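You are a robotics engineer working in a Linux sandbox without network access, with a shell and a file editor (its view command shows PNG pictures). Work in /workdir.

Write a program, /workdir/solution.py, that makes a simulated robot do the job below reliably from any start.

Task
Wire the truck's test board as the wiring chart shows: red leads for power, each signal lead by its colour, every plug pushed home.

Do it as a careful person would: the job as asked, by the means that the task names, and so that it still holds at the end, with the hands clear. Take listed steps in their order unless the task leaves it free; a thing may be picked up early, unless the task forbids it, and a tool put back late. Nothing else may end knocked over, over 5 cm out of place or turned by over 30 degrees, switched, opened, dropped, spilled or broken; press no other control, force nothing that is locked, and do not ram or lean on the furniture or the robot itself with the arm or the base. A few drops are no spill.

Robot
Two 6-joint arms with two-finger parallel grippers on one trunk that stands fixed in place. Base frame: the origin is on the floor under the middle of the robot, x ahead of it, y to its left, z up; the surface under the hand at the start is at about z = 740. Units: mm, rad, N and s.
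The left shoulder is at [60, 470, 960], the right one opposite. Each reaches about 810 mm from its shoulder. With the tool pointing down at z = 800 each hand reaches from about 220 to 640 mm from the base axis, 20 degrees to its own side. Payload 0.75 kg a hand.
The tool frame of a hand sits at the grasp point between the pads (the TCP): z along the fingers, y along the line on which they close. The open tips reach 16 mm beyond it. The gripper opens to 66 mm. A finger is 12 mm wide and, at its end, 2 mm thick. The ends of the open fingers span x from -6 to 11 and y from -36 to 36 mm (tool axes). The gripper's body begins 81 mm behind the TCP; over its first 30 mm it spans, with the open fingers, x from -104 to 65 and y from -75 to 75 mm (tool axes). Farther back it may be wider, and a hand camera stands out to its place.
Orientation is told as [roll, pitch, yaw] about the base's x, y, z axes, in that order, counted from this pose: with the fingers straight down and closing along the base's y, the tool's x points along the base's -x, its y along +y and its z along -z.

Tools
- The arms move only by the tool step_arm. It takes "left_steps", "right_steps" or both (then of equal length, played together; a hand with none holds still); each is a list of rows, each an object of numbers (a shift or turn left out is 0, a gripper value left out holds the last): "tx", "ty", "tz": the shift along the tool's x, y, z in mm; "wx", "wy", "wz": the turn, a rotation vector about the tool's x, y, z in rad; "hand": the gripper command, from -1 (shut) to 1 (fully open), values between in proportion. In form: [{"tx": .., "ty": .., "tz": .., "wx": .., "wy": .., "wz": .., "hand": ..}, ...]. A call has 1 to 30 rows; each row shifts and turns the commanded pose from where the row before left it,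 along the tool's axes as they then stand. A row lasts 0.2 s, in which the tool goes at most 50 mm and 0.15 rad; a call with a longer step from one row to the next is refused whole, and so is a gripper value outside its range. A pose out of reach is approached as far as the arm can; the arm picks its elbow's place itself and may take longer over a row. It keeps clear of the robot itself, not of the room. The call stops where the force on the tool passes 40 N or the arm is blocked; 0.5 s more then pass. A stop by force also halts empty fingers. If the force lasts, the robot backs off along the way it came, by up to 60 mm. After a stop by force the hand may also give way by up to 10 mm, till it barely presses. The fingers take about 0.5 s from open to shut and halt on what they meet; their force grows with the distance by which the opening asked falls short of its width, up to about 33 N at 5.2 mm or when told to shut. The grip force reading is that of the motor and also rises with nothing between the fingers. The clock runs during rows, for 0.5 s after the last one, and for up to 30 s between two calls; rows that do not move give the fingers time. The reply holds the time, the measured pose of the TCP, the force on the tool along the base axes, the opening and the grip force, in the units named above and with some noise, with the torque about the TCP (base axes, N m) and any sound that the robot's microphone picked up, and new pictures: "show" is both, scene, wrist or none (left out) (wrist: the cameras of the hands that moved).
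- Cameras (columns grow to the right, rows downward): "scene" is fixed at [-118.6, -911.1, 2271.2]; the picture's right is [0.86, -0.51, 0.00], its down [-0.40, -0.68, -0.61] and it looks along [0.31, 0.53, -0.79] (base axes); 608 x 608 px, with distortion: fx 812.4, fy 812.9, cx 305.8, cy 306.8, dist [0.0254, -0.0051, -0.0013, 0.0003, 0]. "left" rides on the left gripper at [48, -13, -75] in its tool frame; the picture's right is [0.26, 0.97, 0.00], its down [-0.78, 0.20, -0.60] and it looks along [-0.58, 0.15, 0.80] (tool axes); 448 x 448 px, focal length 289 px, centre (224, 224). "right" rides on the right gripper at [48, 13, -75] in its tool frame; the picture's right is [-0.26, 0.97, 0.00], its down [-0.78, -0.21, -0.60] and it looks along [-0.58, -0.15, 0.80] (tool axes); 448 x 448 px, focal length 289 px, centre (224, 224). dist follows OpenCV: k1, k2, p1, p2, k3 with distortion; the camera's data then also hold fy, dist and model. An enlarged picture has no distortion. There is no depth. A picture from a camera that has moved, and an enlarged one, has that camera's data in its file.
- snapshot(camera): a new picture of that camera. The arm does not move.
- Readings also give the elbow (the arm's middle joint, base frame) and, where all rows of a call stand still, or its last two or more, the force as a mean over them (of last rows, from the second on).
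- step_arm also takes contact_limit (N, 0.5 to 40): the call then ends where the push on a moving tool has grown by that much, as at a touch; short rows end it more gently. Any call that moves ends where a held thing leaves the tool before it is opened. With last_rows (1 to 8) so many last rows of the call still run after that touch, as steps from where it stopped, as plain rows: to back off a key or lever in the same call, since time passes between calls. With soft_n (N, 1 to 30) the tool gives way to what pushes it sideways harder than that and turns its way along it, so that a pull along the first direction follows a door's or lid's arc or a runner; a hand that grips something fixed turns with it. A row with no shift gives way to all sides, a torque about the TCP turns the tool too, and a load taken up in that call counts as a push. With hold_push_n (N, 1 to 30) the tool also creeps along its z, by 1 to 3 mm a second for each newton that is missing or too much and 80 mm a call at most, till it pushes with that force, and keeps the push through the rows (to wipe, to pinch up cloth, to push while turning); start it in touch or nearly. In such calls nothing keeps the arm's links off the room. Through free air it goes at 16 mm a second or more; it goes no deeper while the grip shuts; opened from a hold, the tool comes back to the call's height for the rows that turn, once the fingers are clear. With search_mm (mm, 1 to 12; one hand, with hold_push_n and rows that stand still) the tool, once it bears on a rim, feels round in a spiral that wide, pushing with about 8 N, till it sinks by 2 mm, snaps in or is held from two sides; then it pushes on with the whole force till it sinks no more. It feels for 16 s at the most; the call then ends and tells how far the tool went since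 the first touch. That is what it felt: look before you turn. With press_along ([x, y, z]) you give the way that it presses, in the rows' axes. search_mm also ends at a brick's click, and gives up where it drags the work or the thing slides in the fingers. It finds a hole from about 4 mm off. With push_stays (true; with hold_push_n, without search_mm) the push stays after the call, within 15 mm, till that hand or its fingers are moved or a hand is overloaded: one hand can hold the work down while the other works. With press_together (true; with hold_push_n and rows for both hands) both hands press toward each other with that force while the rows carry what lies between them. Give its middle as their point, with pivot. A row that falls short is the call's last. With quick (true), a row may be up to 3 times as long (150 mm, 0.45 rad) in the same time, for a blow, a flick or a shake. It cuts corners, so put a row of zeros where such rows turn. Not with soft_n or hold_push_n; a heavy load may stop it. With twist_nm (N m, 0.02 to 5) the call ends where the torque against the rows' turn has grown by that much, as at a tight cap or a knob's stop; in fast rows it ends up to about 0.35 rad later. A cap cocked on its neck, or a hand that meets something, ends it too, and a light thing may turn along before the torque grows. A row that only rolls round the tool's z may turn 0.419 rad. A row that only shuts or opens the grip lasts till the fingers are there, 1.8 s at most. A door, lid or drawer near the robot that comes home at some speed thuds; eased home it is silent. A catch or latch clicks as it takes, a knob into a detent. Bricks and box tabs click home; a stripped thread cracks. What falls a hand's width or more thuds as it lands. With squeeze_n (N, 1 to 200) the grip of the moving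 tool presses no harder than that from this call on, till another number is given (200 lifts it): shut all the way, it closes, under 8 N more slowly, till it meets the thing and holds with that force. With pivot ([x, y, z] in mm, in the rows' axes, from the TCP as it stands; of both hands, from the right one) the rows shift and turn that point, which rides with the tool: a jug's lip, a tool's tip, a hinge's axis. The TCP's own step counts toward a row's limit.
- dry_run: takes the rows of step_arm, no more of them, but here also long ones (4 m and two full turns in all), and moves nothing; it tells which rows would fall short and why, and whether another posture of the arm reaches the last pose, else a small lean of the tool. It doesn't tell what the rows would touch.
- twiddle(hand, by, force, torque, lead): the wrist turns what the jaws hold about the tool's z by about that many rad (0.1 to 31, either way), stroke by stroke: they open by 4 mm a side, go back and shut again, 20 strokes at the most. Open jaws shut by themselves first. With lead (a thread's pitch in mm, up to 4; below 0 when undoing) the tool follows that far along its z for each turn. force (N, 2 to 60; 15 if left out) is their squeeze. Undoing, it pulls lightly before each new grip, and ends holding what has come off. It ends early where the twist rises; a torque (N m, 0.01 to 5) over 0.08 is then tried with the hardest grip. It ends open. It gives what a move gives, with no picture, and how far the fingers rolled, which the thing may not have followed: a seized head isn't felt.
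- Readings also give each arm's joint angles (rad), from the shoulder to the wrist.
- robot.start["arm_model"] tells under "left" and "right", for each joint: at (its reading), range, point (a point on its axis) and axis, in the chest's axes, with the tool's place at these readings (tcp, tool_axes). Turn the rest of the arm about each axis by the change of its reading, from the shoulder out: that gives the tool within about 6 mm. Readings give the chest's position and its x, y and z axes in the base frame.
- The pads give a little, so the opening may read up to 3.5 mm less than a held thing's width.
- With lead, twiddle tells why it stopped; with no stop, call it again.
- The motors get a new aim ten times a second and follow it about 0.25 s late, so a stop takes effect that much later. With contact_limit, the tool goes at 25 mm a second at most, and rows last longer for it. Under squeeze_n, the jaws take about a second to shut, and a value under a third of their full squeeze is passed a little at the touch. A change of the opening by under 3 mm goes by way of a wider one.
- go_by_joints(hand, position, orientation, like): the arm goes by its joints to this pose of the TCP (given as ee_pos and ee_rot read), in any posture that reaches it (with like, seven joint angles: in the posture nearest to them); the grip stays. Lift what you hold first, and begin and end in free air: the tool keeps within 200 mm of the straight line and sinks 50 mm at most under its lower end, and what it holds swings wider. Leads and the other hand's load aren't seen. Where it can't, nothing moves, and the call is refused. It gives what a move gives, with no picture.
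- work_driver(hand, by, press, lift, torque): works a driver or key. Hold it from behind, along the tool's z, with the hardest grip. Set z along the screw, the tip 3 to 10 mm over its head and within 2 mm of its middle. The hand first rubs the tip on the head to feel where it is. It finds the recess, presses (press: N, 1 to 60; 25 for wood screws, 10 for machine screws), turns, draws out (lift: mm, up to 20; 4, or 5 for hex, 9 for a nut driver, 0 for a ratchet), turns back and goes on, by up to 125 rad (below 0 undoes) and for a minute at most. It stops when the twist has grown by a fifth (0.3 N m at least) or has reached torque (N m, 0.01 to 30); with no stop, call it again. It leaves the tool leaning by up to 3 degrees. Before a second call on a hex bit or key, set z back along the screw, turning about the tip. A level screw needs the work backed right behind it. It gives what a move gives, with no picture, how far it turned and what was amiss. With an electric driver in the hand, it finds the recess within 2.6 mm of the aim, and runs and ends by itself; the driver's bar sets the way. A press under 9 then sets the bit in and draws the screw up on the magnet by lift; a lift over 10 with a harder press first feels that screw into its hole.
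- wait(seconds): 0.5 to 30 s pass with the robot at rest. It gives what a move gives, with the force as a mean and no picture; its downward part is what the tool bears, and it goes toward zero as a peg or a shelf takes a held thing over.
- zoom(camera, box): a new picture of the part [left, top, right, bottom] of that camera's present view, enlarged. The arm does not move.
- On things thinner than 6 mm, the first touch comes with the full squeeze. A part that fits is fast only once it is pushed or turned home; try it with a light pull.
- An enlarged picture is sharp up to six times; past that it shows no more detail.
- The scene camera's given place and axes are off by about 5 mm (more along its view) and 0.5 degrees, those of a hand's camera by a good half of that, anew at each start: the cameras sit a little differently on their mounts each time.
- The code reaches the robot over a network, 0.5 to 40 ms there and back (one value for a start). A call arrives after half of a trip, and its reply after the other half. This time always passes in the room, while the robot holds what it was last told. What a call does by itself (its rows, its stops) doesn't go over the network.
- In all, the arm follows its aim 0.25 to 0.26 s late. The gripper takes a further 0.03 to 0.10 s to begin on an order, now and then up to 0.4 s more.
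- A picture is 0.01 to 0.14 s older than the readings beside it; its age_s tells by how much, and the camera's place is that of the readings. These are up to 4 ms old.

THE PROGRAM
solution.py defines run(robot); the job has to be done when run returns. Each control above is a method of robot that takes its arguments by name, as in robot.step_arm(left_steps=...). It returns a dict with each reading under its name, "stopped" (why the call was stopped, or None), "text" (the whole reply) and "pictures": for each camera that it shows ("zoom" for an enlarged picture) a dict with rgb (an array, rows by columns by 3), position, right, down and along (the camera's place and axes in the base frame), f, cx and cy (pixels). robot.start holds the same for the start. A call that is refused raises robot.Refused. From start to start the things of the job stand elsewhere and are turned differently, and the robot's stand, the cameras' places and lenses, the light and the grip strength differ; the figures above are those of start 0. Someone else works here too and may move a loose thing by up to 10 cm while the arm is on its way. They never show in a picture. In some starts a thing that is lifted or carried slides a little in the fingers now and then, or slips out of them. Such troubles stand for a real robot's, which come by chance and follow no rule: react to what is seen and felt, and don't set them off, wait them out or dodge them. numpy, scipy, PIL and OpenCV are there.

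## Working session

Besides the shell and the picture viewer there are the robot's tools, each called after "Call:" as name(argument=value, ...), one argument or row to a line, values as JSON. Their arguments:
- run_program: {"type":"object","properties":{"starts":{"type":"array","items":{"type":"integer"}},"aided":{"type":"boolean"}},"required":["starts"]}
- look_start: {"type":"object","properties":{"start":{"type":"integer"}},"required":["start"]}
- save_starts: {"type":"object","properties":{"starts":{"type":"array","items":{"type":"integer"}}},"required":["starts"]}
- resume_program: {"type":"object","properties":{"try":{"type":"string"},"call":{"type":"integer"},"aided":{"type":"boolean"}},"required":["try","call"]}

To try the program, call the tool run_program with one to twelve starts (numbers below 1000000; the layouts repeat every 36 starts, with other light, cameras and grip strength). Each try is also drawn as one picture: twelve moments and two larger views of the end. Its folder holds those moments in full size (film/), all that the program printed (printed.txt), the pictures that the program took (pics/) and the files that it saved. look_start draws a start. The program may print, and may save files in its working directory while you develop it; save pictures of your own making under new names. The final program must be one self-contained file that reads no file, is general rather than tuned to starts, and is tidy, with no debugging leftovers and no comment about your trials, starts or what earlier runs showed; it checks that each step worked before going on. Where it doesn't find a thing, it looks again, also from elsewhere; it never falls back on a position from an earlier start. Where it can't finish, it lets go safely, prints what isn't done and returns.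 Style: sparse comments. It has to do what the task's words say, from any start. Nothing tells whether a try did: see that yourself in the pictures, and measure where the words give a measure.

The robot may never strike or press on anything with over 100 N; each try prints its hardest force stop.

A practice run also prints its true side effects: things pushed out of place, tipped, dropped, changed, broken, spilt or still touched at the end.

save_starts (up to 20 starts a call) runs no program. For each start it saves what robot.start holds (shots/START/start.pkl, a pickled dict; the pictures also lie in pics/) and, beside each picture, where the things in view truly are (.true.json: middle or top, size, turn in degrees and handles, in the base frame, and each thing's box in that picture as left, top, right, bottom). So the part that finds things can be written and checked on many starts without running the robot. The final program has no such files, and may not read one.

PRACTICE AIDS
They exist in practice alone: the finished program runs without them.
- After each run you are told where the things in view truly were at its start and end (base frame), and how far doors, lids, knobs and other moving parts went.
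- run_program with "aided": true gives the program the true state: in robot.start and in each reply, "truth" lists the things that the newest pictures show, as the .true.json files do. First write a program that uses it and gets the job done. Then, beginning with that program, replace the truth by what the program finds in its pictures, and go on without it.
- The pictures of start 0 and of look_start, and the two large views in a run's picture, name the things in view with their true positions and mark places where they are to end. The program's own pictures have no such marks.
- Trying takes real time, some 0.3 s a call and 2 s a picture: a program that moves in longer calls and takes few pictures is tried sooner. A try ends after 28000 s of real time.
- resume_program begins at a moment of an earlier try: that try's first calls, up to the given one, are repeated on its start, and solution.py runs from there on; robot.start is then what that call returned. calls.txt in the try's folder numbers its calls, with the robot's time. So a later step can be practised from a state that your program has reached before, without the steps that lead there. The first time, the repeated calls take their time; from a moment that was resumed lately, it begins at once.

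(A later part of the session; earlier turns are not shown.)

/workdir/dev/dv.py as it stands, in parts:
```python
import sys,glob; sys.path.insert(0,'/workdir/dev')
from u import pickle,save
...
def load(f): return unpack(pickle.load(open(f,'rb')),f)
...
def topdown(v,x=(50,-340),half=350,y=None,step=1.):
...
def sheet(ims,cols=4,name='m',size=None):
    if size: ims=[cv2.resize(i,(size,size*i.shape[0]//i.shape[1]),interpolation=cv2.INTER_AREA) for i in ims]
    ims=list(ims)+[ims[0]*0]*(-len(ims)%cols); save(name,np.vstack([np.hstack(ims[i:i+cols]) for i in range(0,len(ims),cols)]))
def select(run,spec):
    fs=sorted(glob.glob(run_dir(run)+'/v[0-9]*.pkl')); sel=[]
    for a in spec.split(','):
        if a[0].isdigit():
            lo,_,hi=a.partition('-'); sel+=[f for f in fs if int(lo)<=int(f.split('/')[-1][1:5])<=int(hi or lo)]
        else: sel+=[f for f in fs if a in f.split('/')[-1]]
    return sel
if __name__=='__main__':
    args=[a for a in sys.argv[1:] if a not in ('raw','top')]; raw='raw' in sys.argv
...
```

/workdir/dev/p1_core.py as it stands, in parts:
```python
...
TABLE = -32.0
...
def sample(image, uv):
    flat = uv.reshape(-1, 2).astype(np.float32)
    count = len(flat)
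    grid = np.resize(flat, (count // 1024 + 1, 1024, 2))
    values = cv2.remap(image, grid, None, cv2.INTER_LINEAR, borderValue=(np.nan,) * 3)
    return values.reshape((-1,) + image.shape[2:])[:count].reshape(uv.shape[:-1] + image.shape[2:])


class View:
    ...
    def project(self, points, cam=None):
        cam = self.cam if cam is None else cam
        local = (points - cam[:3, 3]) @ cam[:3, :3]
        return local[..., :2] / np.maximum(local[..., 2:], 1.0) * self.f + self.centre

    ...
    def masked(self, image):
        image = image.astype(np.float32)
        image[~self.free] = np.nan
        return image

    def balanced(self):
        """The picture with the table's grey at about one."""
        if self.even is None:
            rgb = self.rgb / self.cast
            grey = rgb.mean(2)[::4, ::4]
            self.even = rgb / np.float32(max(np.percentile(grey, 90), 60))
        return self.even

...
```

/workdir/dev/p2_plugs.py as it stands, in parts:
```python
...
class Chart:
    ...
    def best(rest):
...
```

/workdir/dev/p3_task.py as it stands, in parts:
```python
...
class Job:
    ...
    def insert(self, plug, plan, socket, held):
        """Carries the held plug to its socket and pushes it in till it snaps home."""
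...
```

View /workdir/out/m.png

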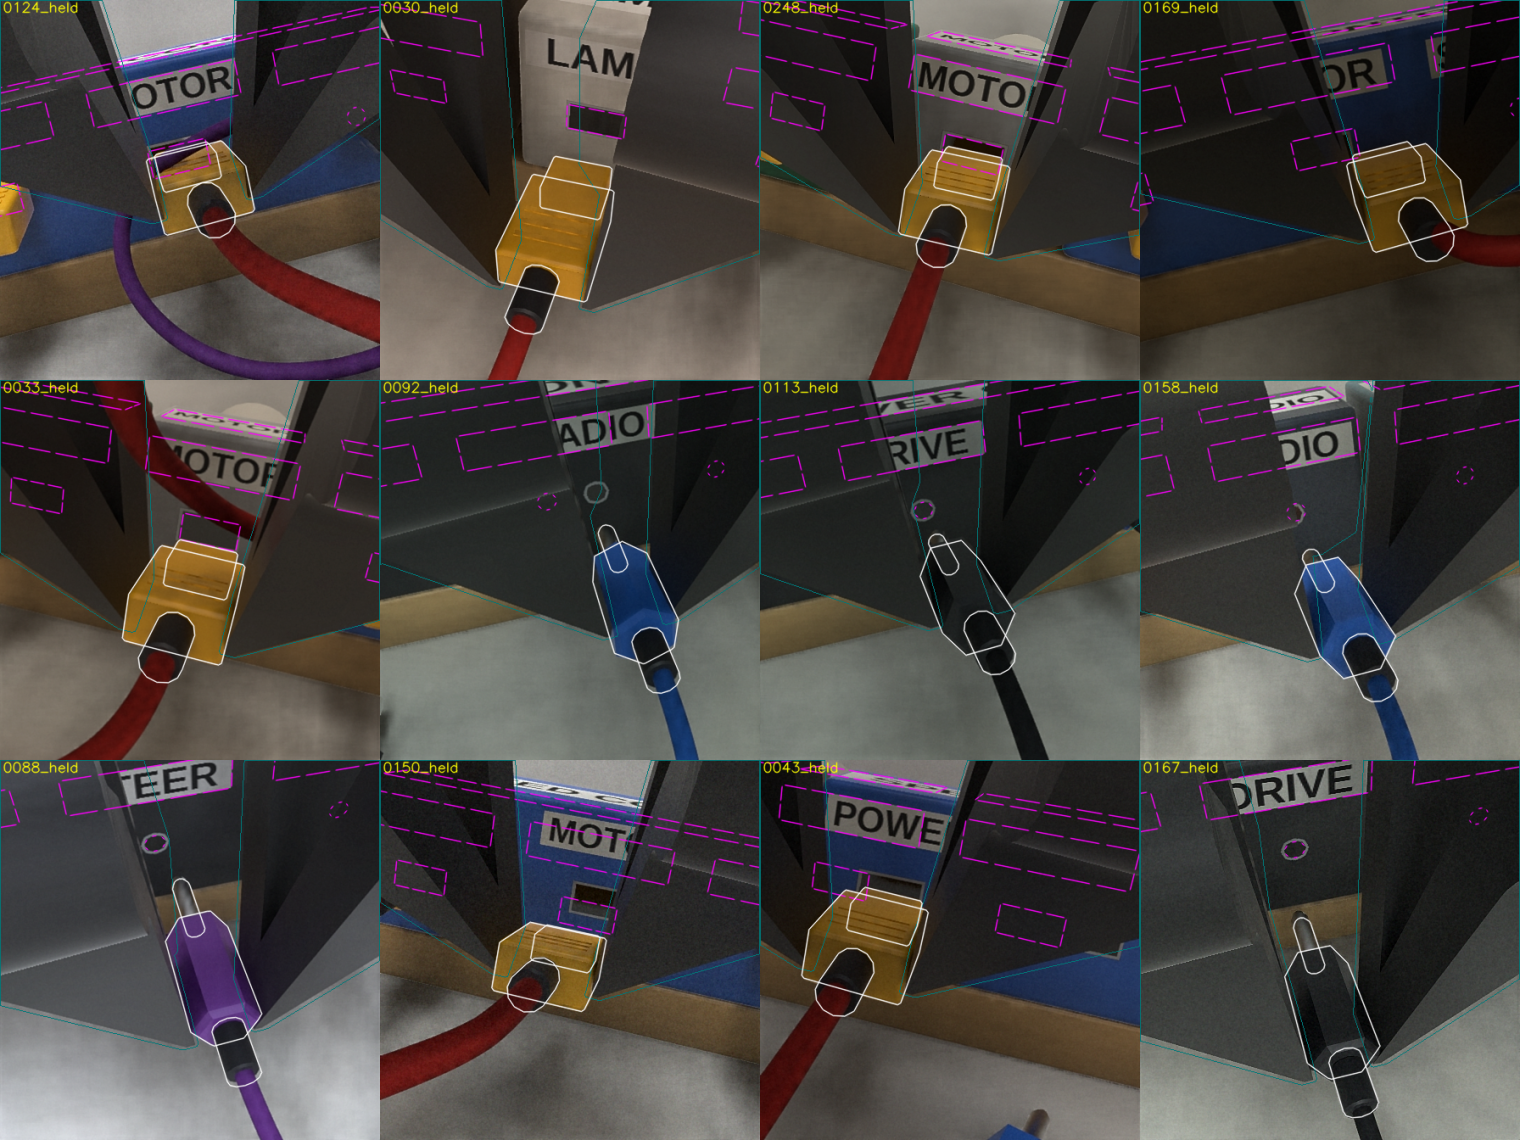

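```bash
cd /workdir; for s in 1 3; do python3 dev/n.py 18:$s | grep -v "sight\| seat " | cut -c1-200 | grep -v "HOME tries 1$"; done; python3 dev/dv.py 18:1 survey top >/dev/null; ls runs/018_start1 | grep -c survey
```

```text
== 018_start1
94 v15 yellow None [-46 416] 10 c 4.3 left lean 15 [-225 461 63] 
180 v28 yellow None [-152 230.4] 0 c 0.4 left lean 15 [-195 305 32] 
327 v51 purple None [-70 -398] -30 c 2.0 right lean 15 [-150 -458 -63] 
559 v89 yellow 7 [-160 -30.8] 120 c 13.3 right lean 15 [-135 44 0] 
585 v92 yellow 7 [-122 17.7] 40 c 7.5 right lean 15 [-180 33 0] 
608 v95 yellow 7 [-140 6.4] 30 c 7.0 right lean 15 [-195 51 32] 
629 v98 yellow 7 [-84 26.2] 10 c 6.5 right lean 15 [-135 86 32] 
652 v101 yellow 7 [-120 30.1] 30 c 6.7 right lean 15 [-180 75 32] 
674 v104 yellow 7 [-118 33.5] 40 c 7.1 right lean 15 [-165 64 32]   !v106 HEARD pop, pop
699 v109 EMPTY 14
714 v114 blue 17 [-17.4 -318.1] 0 c 0.8 right lean 15   !v116 DROPPED 0.9
875 v137 blue 17 [-48 -287.8] -40 c 6.5 right lean 15 TUG [-90 -303 -32]   !v139 BAD GRIP 0.9  !v140 BAD GRIP 1.1
895 v142 blue 17 [-44 -288.5] -40 c 6.4 right lean 15 TUG [-90 -304 -32] 
912 v146 yellow 6 [-202 446] 30 c 3.2 left lean 30 | HOME tries 1  !v148 STOP left stopped in row 5 (left hand): the force on th  !v148 BAD GRIP 0.0
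963 v157 EMPTY 13
974 v161 yellow 8 [-162 253] 110 c 6.8 left lean 40 | HOME tries 2
1041 v176 blue 17 [-37 -288.8] -30 c 6.6 right lean 20   !v178 BAD GRIP 1.3  !v179 STOP right stopped in row 1 (right hand): the force on   !v179 BAD GRIP 0.0
1063 v182 black 13 [-12 8.2] 20 c 13.0 right lean 25 TUG [-75 -112 -32]   !v183 GONE
1071 v184 black 13 [-12 7.4] 20 c 14.4 right lean 25 TUG [-75 -113 -32] 
1084 v187 black 13 [-12 20.3] 40 c 11.9 right lean 25 TUG [-105 -190 -32] 
1107 v194 CREPT 9 True
1113 v197 yellow 9 [-14 21.5] -3 c 0.2 right lean 35 | HOME tries 2  !v199 HEARD pop
1197 v220 blue 17 [-28 -285.2] -30 c 13.1 right lean 20   !v222 BAD GRIP 6.5  !v223 BAD GRIP 1.3
1217 v225 blue 17 [-34 -297] -30 c 10.1 right lean 15 TUG [-75 -327 -32] 
1274 v233 black 13 [-12 11.8] 30 c 13.0 right lean 25 TUG [-75 -153 -32]   !v234 GONE
1282 v235 black 13 [-12 12.1] 10 c 16.0 right lean 25 
1294 v238 black 13 [-10 13.3] 10 c 11.5 right lean 25 TUG [-75 -107 -32] 
1303 v240 black 13 [-18 21.8] 50 c 14.2 right lean 25 TUG [-105 -188 -32] 
1311 v242 black 13 [-10 11.8] 30 c 12.6 right lean 25 TUG [-75 -153 -32] 
1324 v245 black 13 [-12 11.5] 30 c 12.0 right lean 25 TUG [-75 -153 -32]   !v246 GONE
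1345 v251 CREPT 9 True
1351 v254 yellow 9 [-15.9 24.9] -13 c 0.9 right lean 40 | HOME tries 1  !v256 HEARD pop
1426 v275 black 13 [-10 15.2] 30 c 15.0 right lean 25 TUG [-75 -150 -32] 
1439 v278 black 13 [-18 17] 20 c 11.0 right lean 30   !v280 HEARD pop
1464 v285 CREPT 9 True
1471 v288 yellow 9 [-18.2 24.5] -15 c 0.4 right lean 30   !v291 ODD HOLD
1500 v292 yellow 9 [-44 -4.6] -40 c 12.8 left lean 35 [-135 -20 -32]   !v294 BAD GRIP 2.3  !v295 BAD GRIP 1.7
1531 v297 yellow 9 [-14 4.6] -20 c 4.1 right lean 35   !v299 BAD GRIP 16.3  !v300 BAD GRIP 16.3
1551 v302 yellow 9 [-14 1.7] -20 c 7.4 right lean 35   !v304 BAD GRIP 16.5  !v305 BAD GRIP 16.5
1570 v307 yellow 9 [-14 -1] -20 c 11.4 right lean 35 | -- tries 4
== 018_start3
30 v4 yellow None [-30 333] 30 c 2.4 left lean 35 [-120 423 63] 
244 v37 yellow None [-100 57] -20 c 3.5 left lean 15 [-165 -18 -32] 
396 v60 orange None [-58 -350] 10 c 1.0 right lean 15 [-90 -455 -32] 
419 v63 orange None [-68 -310] 10 c 2.1 right lean 15 [-150 -460 -63] 
502 v76 purple None [-134 -370] 20 c 1.2 right lean 5 [-195 -295 32] 
524 v79 purple None [-118 -408] 20 c 1.7 right lean 5 [-180 -333 32] 
607 v92 blue None [-64 -49.6] -60 c 3.8 left lean 35 [-60 10 -32] 
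665 v100 purple 11 [-162 -320.7] -70 c 5.2 right lean 15 TUG [-75 -156 0] 
720 v108 blue None [-150 -46.2] -60 c 0.7 right lean 15 [-120 -1 0] 
835 v126 blue 17 [-54 33] -10 c 10.0 left lean 35 TUG [-75 -12 0]   !v128 BAD GRIP 0.0  !v129 BAD GRIP 0.0
861 v131 blue 17 [-60 54.9] 10 c 11.2 left lean 35 [-90 -5 0] 
889 v134 blue 17 [-62 8.6] -20 c 8.4 left lean 25 [-165 -51 -32] 
916 v137 blue 17 [-162 -38.3] -80 c 1.5 right lean 15 | HOME tries 1  !v139 HEARD pop, pop
957 v144 EMPTY 7
957 v144 EMPTY 9
1010 v164 yellow 9 [-156 -313.8] -170 c 20.6 right lean 40 [1.4 0 2.9]   !v165 GONE
1027 v166 yellow 9 [-158 -186.1] 150 c 11.1 right lean 40 [1.4 0 2.9] | HOME tries 3
1089 v175 yellow 7 [-54 -270.8] -120 c 18.6 right lean 25 [-150 -136 -63] 
1113 v178 yellow 7 [-104 -205.9] -50 c 6.9 right lean 15 [-105 -11 0]   !v180 BAD GRIP 16.8  !v181 BAD GRIP 16.8
1133 v183 yellow 7 [-104 -205.2] -50 c 10.8 right lean 15 [-105 -10 0]   !v185 BAD GRIP 16.8  !v186 BAD GRIP 8.2
1153 v188 yellow 7 [-104 -207.6] -50 c 6.2 right lean 15 TUG [-105 2 0]   !v190 BAD GRIP 0.0  !v191 BAD GRIP 0.0
1173 v193 yellow 7 [-90 -203.8] -40 c 7.0 right lean 15 [-120 -9 0]   !v195 BAD GRIP 16.8  !v196 BAD GRIP 7.8
1192 v198 yellow 7 [-94 -205] -40 c 9.9 right lean 15 [-120 -10 0]   !v200 BAD GRIP 16.8  !v201 BAD GRIP 7.8
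1212 v203 yellow 7 [-98 -205.4] -50 c 7.7 right lean 15 TUG [-90 5 0] 
1225 v206 yellow 7 [-98 -204.9] -50 c 7.2 right lean 25 [-90 5 0]   !v208 BAD GRIP 16.4  !v209 BAD GRIP 7.8
1246 v211 yellow 7 [-100 -201.1] -50 c 7.0 right lean 15 [-105 -6 0]   !v213 BAD GRIP 16.4  !v214 BAD GRIP 7.8
1266 v216 yellow 7 [-100 -201.7] -50 c 10.1 right lean 15 [-105 -7 0]   !v218 BAD GRIP 16.4  !v219 BAD GRIP 7.8
1286 v221 yellow 7 [-104 -201.7] -60 c 8.1 right lean 25 TUG [-75 8 0] 
1300 v224 yellow 7 [-104 -201.9] -60 c 7.1 right lean 25 [-90 8 0]   !v226 BAD GRIP 16.4  !v227 BAD GRIP 7.8
1320 v229 yellow 7 [-102 -199] -50 c 10.1 right lean 15 [-105 -4 0]   !v231 BAD GRIP 16.4  !v232 BAD GRIP 7.8
1340 v234 yellow 7 [-104 -199.4] -60 c 7.6 right lean 25 TUG [-75 11 0]   !v236 BAD GRIP 0.0
1393 v247 yellow 7 [-56 -21] 0 c 5.3 left lean 45 
1432 v259 yellow 7 [-56 -20.8] 0 c 5.0 left lean 45 
1475 v271 yellow 7 [-56 -24] 0 c 5.9 left lean 45 
1517 v283 yellow 7 [-58 -22.2] 0 c 5.1 left lean 45 
104
```

```bash
cd /workdir; python3 dev/dv.py 18:1 84,89,92,95,98,101,104,114,137,182,233,297 top raw; cp out/m.png out/a.png; python3 dev/dv.py 18:3 92,100,108,126,137,164,166,175,178,193,221,247 top raw
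```

```text
(no output)
```

View /workdir/out/a.png

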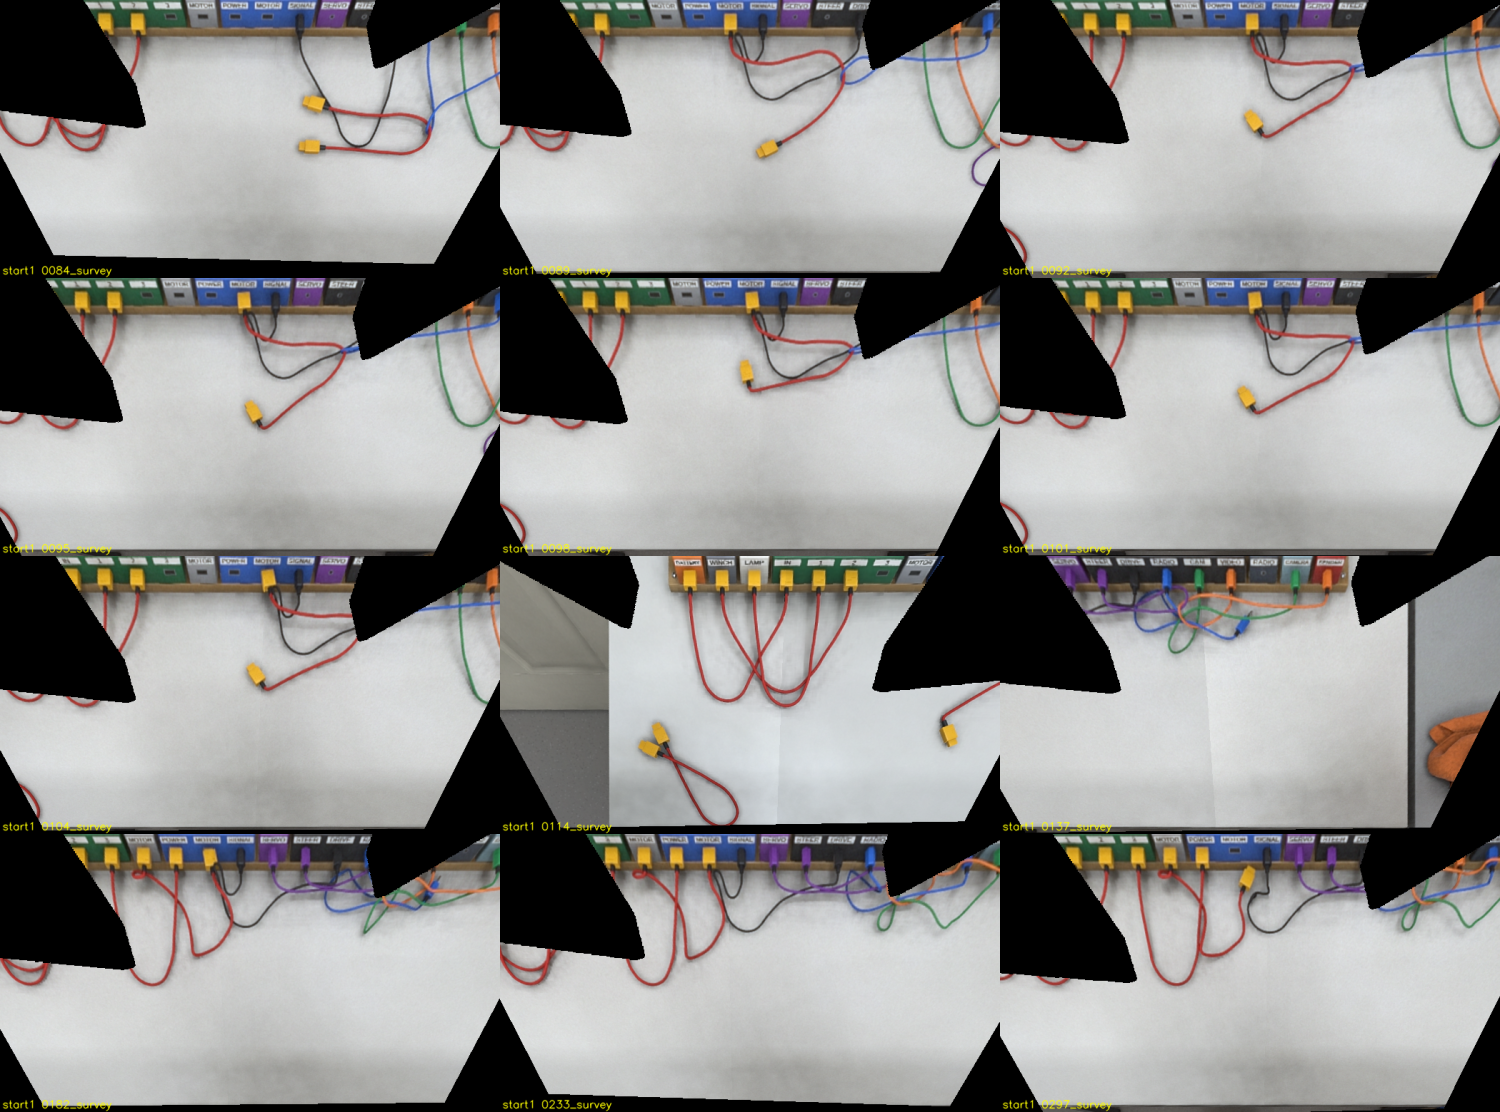

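View /workdir/out/m.png

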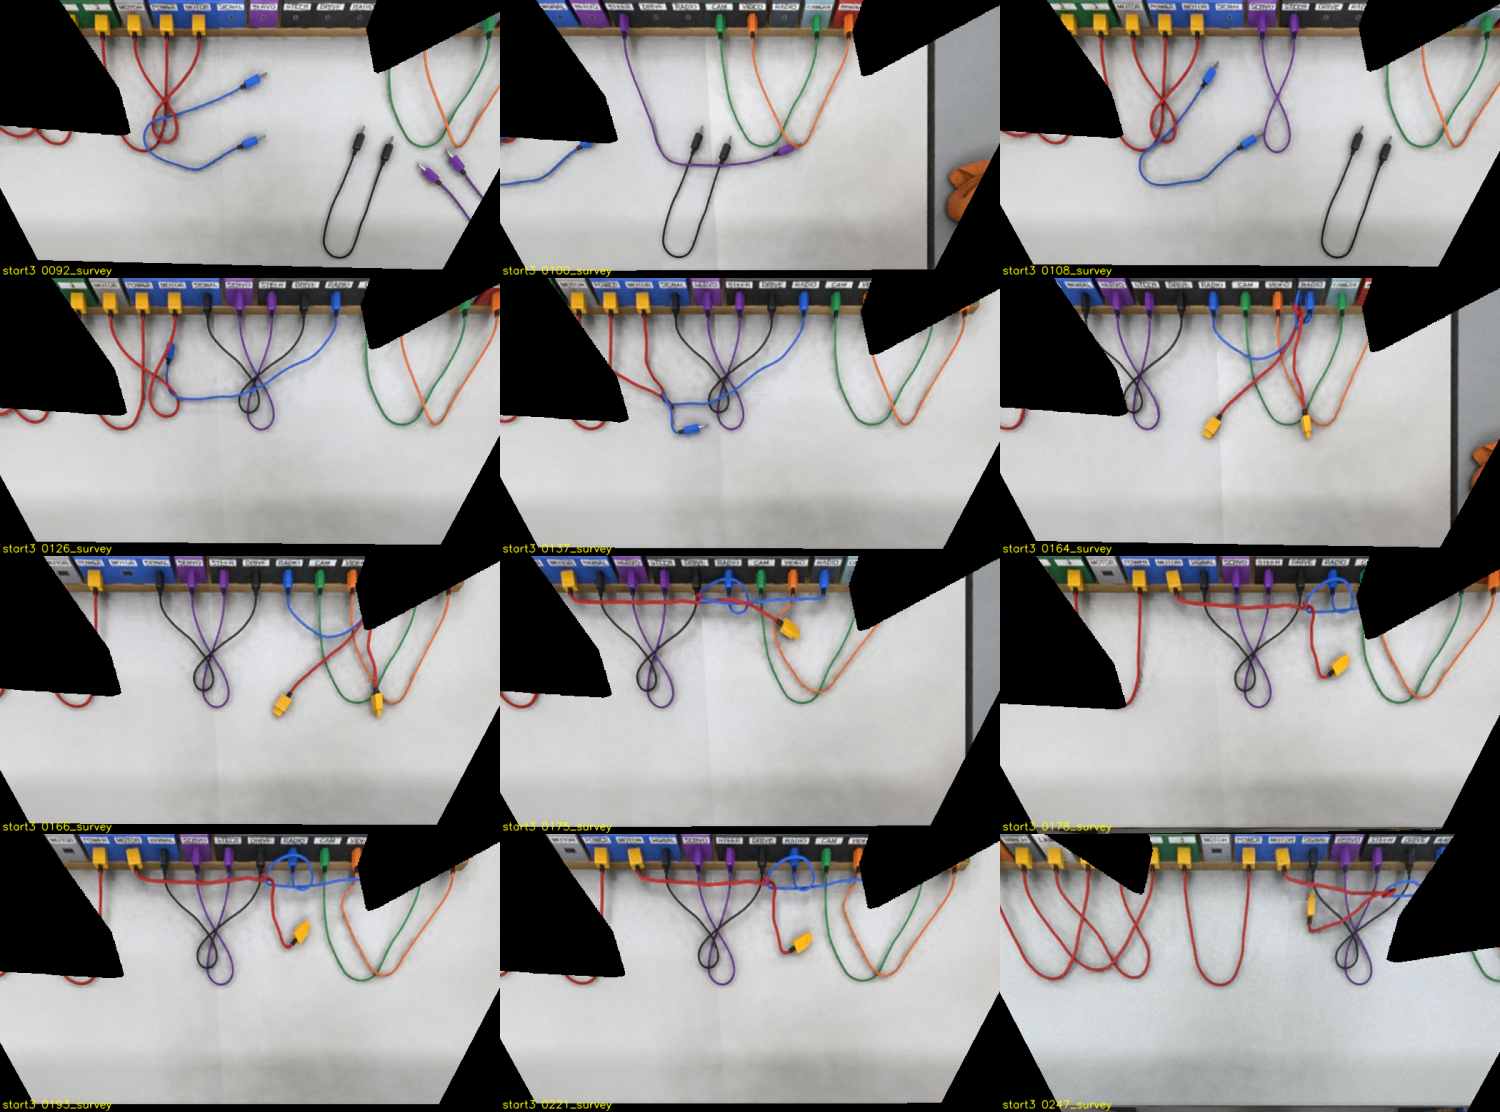

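```bash
cd /workdir; for s in 6 10 13; do python3 dev/n.py 18:$s | grep -v "sight\| seat " | sed 's/STOP [a-z]* stopped[^!]*/STOP /g' | cut -c1-130 | grep -v "HOME tries 1$" | head -42; done
```

```text
== 018_start6
30 v5 yellow None [-86 219] 0 c 1.7 left lean 15 [-150 174 0] 
52 v8 yellow None [-86 259] 0 c 4.9 left lean 5 TUG [-195 169 -32] 
107 v16 yellow 4 [-16 270.6] 0 c 0.4 left lean 20 | HOME tries 2
238 v38 yellow 1 [-52 110.3] -30 c 0.7 left lean 15 | HOME tries 2
280 v45 blue None [-34 68.3] 0 c 0.6 left lean 25 [-90 173 32] 
366 v58 green None [-48 -54.4] -20 c 1.4 right lean 25 [-165 -144 -32] 
388 v61 green None [-32 -18.4] -10 c 3.2 right lean 35 [-210 -123 -63] 
544 v85 purple 12 [-138 -388.2] 30 c 2.3 right lean 5 | -- tries 2  !v92 ODD HOLD
602 v93 purple 12 [-146 -396.9] 10 c 7.4 right lean 5 | -- tries 4  !v96 STOP !v98 STOP !v98 STOP !v98 STOP !v98 STOP !v98 STOP !v
826 v124 blue 14 [-48 196.5] 30 c 6.2 left lean 15 TUG [-135 -14 -32] 
== 018_start10
31 v5 purple None [-130 -394] -30 c 1.7 right lean 5 [-210 -454 -63] 
116 v18 yellow None [-98 251] -10 c 3.6 left lean 5 [-195 146 -32] 
169 v26 yellow None [-122 217.6] 0 c 1.9 left lean 15 [-180 293 32] 
221 v34 yellow 0 [-64 390] -40 c 1.3 left lean 15   !v36 STOP 
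300 v47 black None [-76 -222.2] 10 c 1.1 right lean 15 [-180 -117 32] 
444 v70 blue 14 [-38 15.8] -10 c 8.3 left lean 35 [-135 -44 -32] 
754 v121 yellow 9 [-116 -96] 80 c 8.4 right lean 45 [1.4 0 2.9] | -- tries 4
830 v132 yellow 9 [-88 -106.8] 100 c 22.8 right lean 15 [-180 -107 -32]   !v134 BAD GRIP 17.0  !v135 BAD GRIP 17.0
851 v137 yellow 9 [-94 -105.9] 110 c 21.0 right lean 15 [-105 -31 0]   !v139 BAD GRIP 17.0  !v140 BAD GRIP 17.0
872 v142 yellow 9 [-94 -107.3] 110 c 25.8 right lean 15 [-180 -287 -63] 
888 v145 yellow 9 [-94 -108.7] 110 c 22.9 right lean 15 [-165 -109 -32] 
903 v148 yellow 9 [-94 -107.3] 110 c 23.7 right lean 15 [-105 -32 0] 
918 v151 yellow 9 [-96 -106.5] 110 c 22.8 right lean 15 [-180 -286 -63] 
933 v154 yellow 9 [-94 -107.4] 110 c 25.6 right lean 15 [-180 -287 -63] 
948 v157 yellow 9 [-94 -108.8] 110 c 23.0 right lean 15 [-180 -289 -63] 
964 v160 yellow 9 [-94 -106.8] 110 c 20.0 right lean 15 [-105 -32 0] 
979 v163 yellow 9 [-94 -107.5] 110 c 23.6 right lean 15 [-180 -287 -63] 
995 v166 yellow 9 [-94 -108.6] 110 c 22.6 right lean 15 [-60 -169 63] 
1010 v169 yellow 9 [-94 -108.3] 110 c 22.9 right lean 15 [-60 -168 63] 
1026 v172 yellow 9 [-94 -107.8] 110 c 23.1 right lean 15 [-180 -288 -63] 
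1041 v175 yellow 9 [-94 -108.3] 110 c 23.0 right lean 15 [-60 -168 63] 
1052 v177 yellow 9 [-94 -107.7] 110 c 23.7 right lean 15 [-180 -288 -63] 
1066 v180 yellow 9 [-96 -107] 110 c 22.2 right lean 15 [-105 -47 -32] 
1082 v183 yellow 9 [-94 -108.2] 110 c 22.9 right lean 15 [-60 -168 63] 
1098 v186 yellow 9 [-94 -107.8] 110 c 23.4 right lean 15 [-90 -63 -32] 
1113 v189 yellow 9 [-96 -106.8] 110 c 22.4 right lean 15 [-180 -287 -63] 
1128 v192 yellow 9 [-94 -108.2] 110 c 22.9 right lean 15 [-60 -168 63] 
1144 v195 yellow 9 [-94 -107.8] 110 c 23.8 right lean 15 [-180 -288 -63] 
1159 v198 yellow 9 [-94 -107.1] 110 c 22.8 right lean 15 [-105 -32 0] 
1174 v201 yellow 7 [-116 -89.1] 80 c 15.5 right lean 15 TUG [-165 -104 -32] 
1225 v213 yellow 9 [-100 -130.2] 80 c 9.3 right lean 45 [1.4 0 2.9]   !v214 GONE
1236 v215 yellow 9 [-170 -75.9] 40 c 8.9 right lean 15 [-225 -46 0] 
1257 v218 yellow 7 [-234 -47.4] 70 c 8.7 right lean 15 [-165 -92 -32] 
1308 v230 yellow 9 [-152 -87.5] 20 c 8.1 right lean 45 [1.4 0 2.9] | -- tries 1  !v234 DROPPED 5.1
== 018_start13
24 v4 yellow 3 [-82 381] 10 c 0.1 left lean 25 | HOME tries 2
99 v16 yellow None [-130 61] 10 c 0.5 right lean 15 [-195 -59 -32] 
124 v19 yellow 6 [-92 146.5] 0 c 4.2 left lean 50 | HOME tries 4
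191 v30 yellow 8 [-44 80.1] -20 c 13.3 left lean 45 [-120 35 -32] 
220 v33 yellow 8 [-116 32.8] -70 c 11.2 right lean 15 [-180 48 0] 
248 v36 yellow 8 [-174 44.8] -50 c 3.0 right lean 35 | HOME tries 2
292 v43 yellow 9 [-44 190.3] 0 c 7.3 left lean 35 [-150 55 -32] 
353 v51 yellow 7 [-36 223.1] 90 c inf right lean 40 [1.4 0 2.9]   !v51 STOP right None ['right hand out of reach, approached as  !
375 v52 yellow 7 [-36 223.6] 90 c inf right lean 40 [1.4 0 2.9]   !v52 STOP right None ['right hand out of reach, approached as  !
396 v53 yellow 7 [-36 223.9] 90 c inf right lean 40 [1.4 0 2.9]   !v53 STOP right None ['right hand out of reach, approached as  !
417 v54 yellow 7 [-34 224.2] 80 c inf right lean 40 [1.4 0 2.9]   !v54 STOP right None ['right hand out of reach, approached as  !
438 v55 yellow 7 [-34 224.4] 80 c inf right lean 40 [1.4 0 2.9]   !v55 STOP right None ['right hand out of reach, approached as  !
459 v56 yellow 7 [-36 224.5] 90 c inf right lean 40 [1.4 0 2.9]   !v56 STOP right None ['right hand out of reach, approached as  !
477 v57 black None [-124 -230.8] 10 c 0.9 right lean 5 [-195 -141 32] 
560 v70 yellow 5 [-192 -60.8] -40 c 6.4 right lean 15 [-195 89 0] 
622 v80 yellow 1 [-150 21.8] -80 c 4.0 left lean 35 | HOME tries 3
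680 v90 black None [-98 -269] 0 c 3.7 right lean 5 TUG [-150 -179 32]   !v92 STOP 
701 v93 black None [-110 -275.4] 10 c 5.1 right lean 5 TUG [-240 -170 63]   !v95 BAD GRIP 0.0  !v96 BAD GRIP 0.0
724 v99 black None [-104 -275.4] 20 c 6.4 right lean 5 TUG [-240 -185 63] 
737 v102 black None [-110 -278.1] 10 c 5.1 right lean 5 TUG [-240 -173 63]   !v104 HEARD pop, pop
759 v105 EMPTY 18
759 v105 EMPTY 15
846 v122 black None [-116 -295.2] 10 c 5.1 right lean 5 [-255 -190 63]   !v124 HEARD pop, pop
868 v125 EMPTY 18
868 v125 EMPTY 15
953 v142 black None [-118 -310.5] 20 c 6.4 right lean 5 [-180 -326 32] 
966 v145 black None [-118 -309.3] 10 c 5.4 right lean 5 TUG [-195 -189 32] 
979 v148 black None [-118 -309.4] 10 c 5.5 right lean 5 TUG [-195 -189 32] 
991 v151 black None [-118 -310.8] 10 c 6.4 right lean 5 TUG [-180 -326 32] 
1072 v164 black 13 [-220 -181.9] 60 c 2.3 right lean 5 | -- tries 4  !v169 STOP !v169 STOP !v169 STOP !v169 STOP !v169 STOP !v171 
1293 v195 orange 19 [-196 -288.4] 20 c 4.7 right lean 5 | HOME tries 1  !v197 STOP !v197 BAD GRIP 12.6
```

```bash
cd /workdir; ls shots | head -50 | tr '\n' ' '; ls shots/0 shots/0/*; python3 - <<'E'
import json,glob
f=sorted(glob.glob('/workdir/shots/0/**/*scene*.true.json',recursive=True))[0]
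d=json.load(open(f)); print(type(d)); print(json.dumps(d)[:1500])
E
python3 dev/dv.py 18:10 5,18,26,34,47,52,62,70,80,100,116,121 top raw
```

```text
0 1 10 11 12 13 14 15 16 17 18 19 2 20 21 22 23 24 25 26 27 28 29 3 30 31 32 33 34 35 4 5 6 7 8 9 shots/0/start.pkl

shots/0:
pics
start.pkl

shots/0/pics:
000_left.json
000_left.png
000_left.true.json
000_right.json
000_right.png
000_right.true.json
000_scene.json
000_scene.png
000_scene.true.json
<class 'dict'>
{"time_s": 0.0, "things": [{"name": "red power lead", "centre": [377.0, 409.0, 743.0], "corners": [[318.0, 401.0, 742.0], [448.0, 376.0, 744.0], [455.0, 417.0, 744.0], [325.0, 435.0, 742.0]], "top_z": 744.0, "box": [192, 217, 243, 244]}, {"name": "power plug", "centre": [472.0, 414.0, 744.0], "size": [16.0, 9.0, 37.0], "yaw": -100.0, "tilt": 90, "foot_top_z": [740.0, 749.0]}, {"name": "power plug", "centre": [465.0, 373.0, 744.0], "size": [16.0, 9.0, 37.0], "yaw": -100.0, "tilt": 90, "foot_top_z": [740.0, 749.0]}, {"name": "red power lead", "centre": [420.0, 231.0, 747.0], "corners": [[372.0, 252.0, 747.0], [369.0, 205.0, 747.0], [493.0, 215.0, 745.0], [494.0, 257.0, 744.0]], "top_z": 752.0, "box": [242, 252, 286, 287]}, {"name": "power plug", "centre": [511.0, 257.0, 744.0], "size": [16.0, 9.0, 37.0], "yaw": -91.0, "tilt": 90, "foot_top_z": [740.0, 749.0]}, {"name": "power plug", "centre": [511.0, 215.0, 744.0], "size": [16.0, 9.0, 37.0], "yaw": -91.0, "tilt": 90, "foot_top_z": [740.0, 749.0]}, {"name": "red power lead", "centre": [360.0, 258.0, 743.0], "corners": [[304.0, 278.0, 742.0], [407.0, 195.0, 744.0], [433.0, 229.0, 744.0], [325.0, 305.0, 742.0]], "top_z": 744.0, "box": [211, 264, 269, 283]}, {"name": "power plug", "centre": [447.0, 218.0, 744.0], "size": [16.0, 9.0, 37.0], "yaw": -127.0, "tilt": 90, "foot_top_z":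 [740.0, 749.0], "box": [269, 266, 278, 272]}, {"name": "power plug", "centre": [421.0, 185.0, 744.0], "size": [16.0, 9.0, 37.0], "yaw": -127.0, "tilt": 90
```

View /workdir/out/m.png

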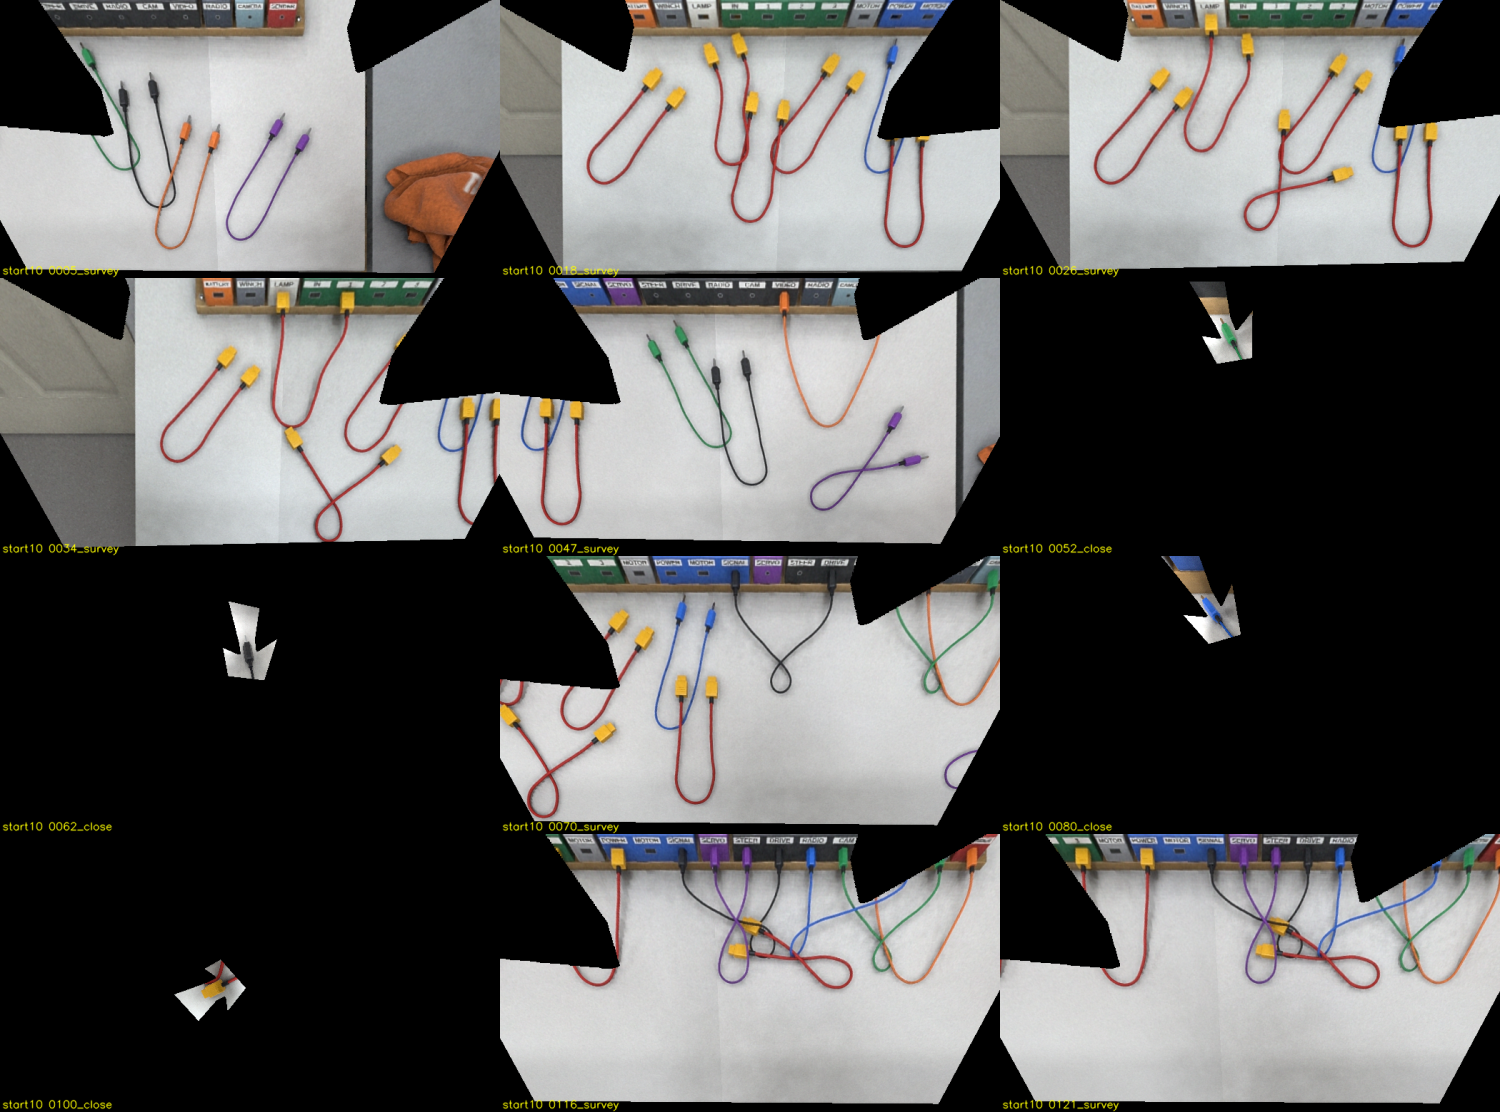

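```bash
cd /workdir; cat > dev/q3.py <<'E'
"""mosaic of the first sweep of each start of a run"""
import sys; sys.path.insert(0,'/workdir/dev')
from dv import *
def mosaic(fs,step=1.0):
    g=np.stack(np.meshgrid(np.arange(30,-340,-step),np.arange(520,-520,-step),[TABLE+2],indexing='ij'),-1)[:,:,0]
    im=np.zeros(g.shape,np.float32); best=np.full(g.shape[:2],1e9)
    for f in fs:
        for w in load(f).all:
            e=sample(w.masked(w.balanced()*215),w.project(g)); d=np.abs(g[...,1]-w.cam[1,3])
            ok=np.isfinite(e[...,0])&(d<best); im[ok]=e[ok]; best[ok]=d[ok]
    im=np.clip(im,0,255).astype(np.uint8); cv2.putText(im,fs[0].split('/')[-2][4:],(3,im.shape[0]-6),0,.6,(255,0,0),1,cv2.LINE_AA); return im
if __name__=='__main__':
    ims=[mosaic(select('%s:%s'%(sys.argv[1],s),'survey')[:4]) for s in sys.argv[2].split(',')]
    sheet(ims,2,size=900)
E
python3 dev/q3.py 18 1,2,3,4,5,6,7,9,11,13
```

```text
(no output)
```

View /workdir/out/m.png

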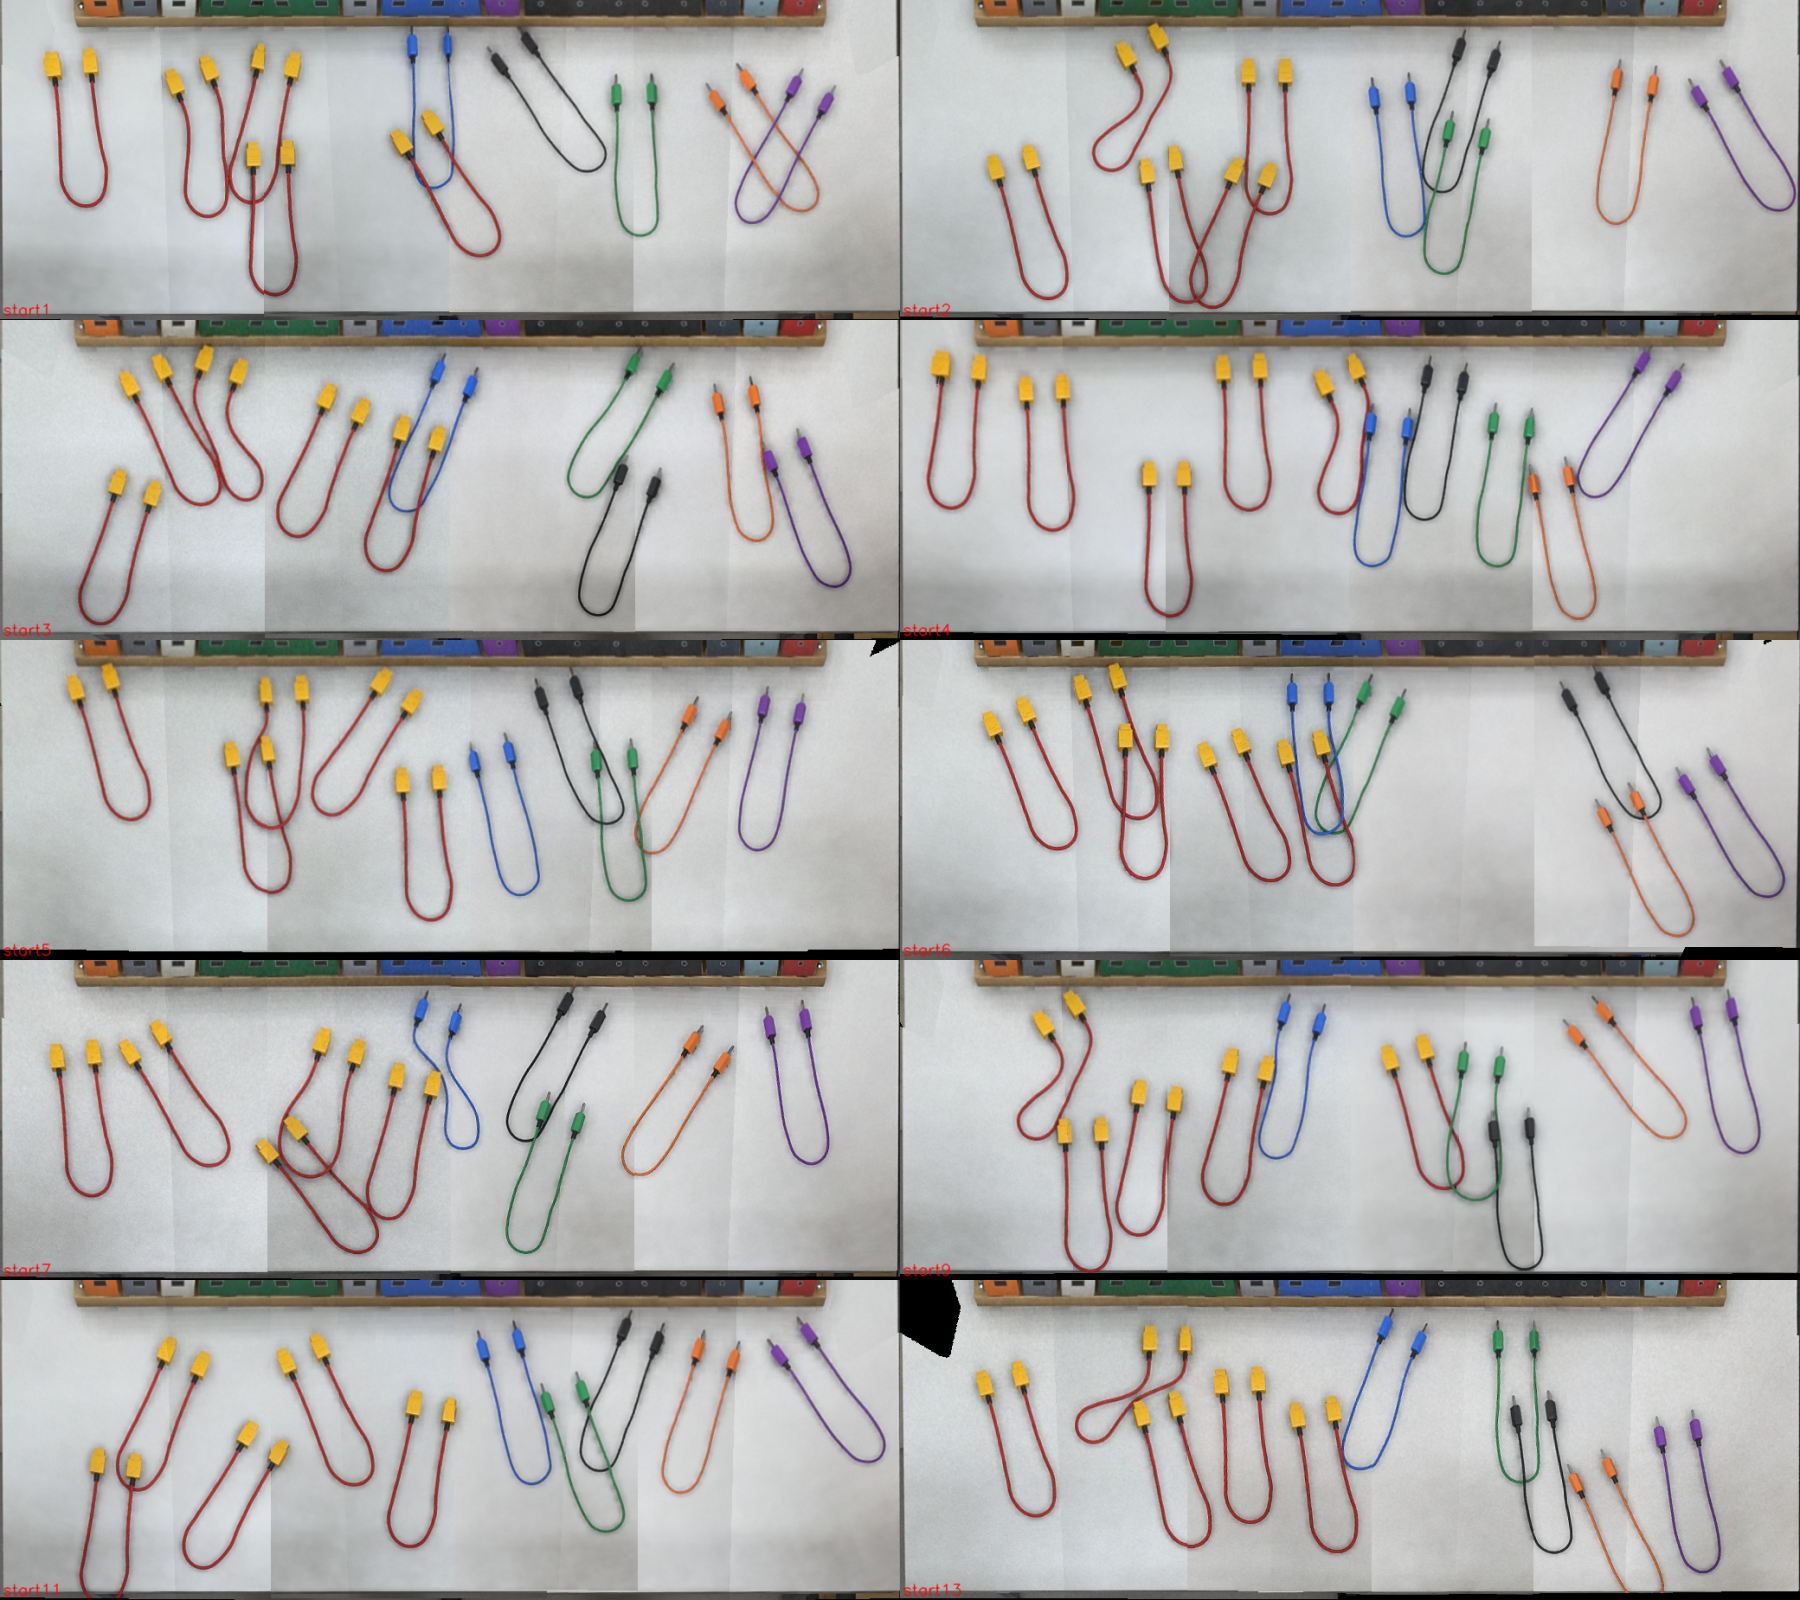

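```bash
cd /workdir; cat > dev/q4.py <<'E'
"""nearest surveys: q4.py RUN:start n,n,n ..."""
import sys; sys.path.insert(0,'/workdir/dev')
from dv import *
ims=[]
for r,spec in zip(sys.argv[1::2],sys.argv[2::2]):
    fs=select(r,'survey'); num=np.array([int(f.split('/')[-1][1:5]) for f in fs])
    for n in spec.split(','): ims.append(topdown(load(fs[np.abs(num-int(n)).argmin()]),x=(25,-335),half=320)[0])
sheet(ims,3,size=540)
E
python3 dev/n.py 18:6 | grep -v "sight\| seat " | cut -c1-60 | head -16;  python3 dev/q4.py 18:6 5,8,11,16,45,140 18:13 16,19,30,43,51,90,102,122,240
```

```text
== 018_start6
30 v5 yellow None [-86 219] 0 c 1.7 left lean 15 [-150 174 0
52 v8 yellow None [-86 259] 0 c 4.9 left lean 5 TUG [-195 16
76 v11 yellow 2 [-30 310.5] 20 c 0.5 left lean 20 | HOME tri
107 v16 yellow 4 [-16 270.6] 0 c 0.4 left lean 20 | HOME tri
148 v23 yellow 0 [-72 413.2] 20 c 1.4 left lean 15 | HOME tr
178 v28 yellow 3 [-24 366.2] 0 c 0.9 left lean 15 | HOME tri
208 v33 yellow 5 [-106 164.7] 20 c 0.0 left lean 30 | HOME t
238 v38 yellow 1 [-52 110.3] -30 c 0.7 left lean 15 | HOME t
280 v45 blue None [-34 68.3] 0 c 0.6 left lean 25 [-90 173 3
302 v48 yellow 6 [-104 74.5] 10 c 0.0 left lean 30 | HOME tr
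332 v53 yellow 8 [-64 43.6] -30 c 2.5 left lean 25 | HOME tr
366 v58 green None [-48 -54.4] -20 c 1.4 right lean 25 [-165
388 v61 green None [-32 -18.4] -10 c 3.2 right lean 35 [-210
410 v64 black 13 [-42 -252.5] 30 c 1.7 right lean 20 | HOME 
441 v69 black 10 [-26 -285.1] 0 c 2.4 right lean 20 [11.4 0 
```

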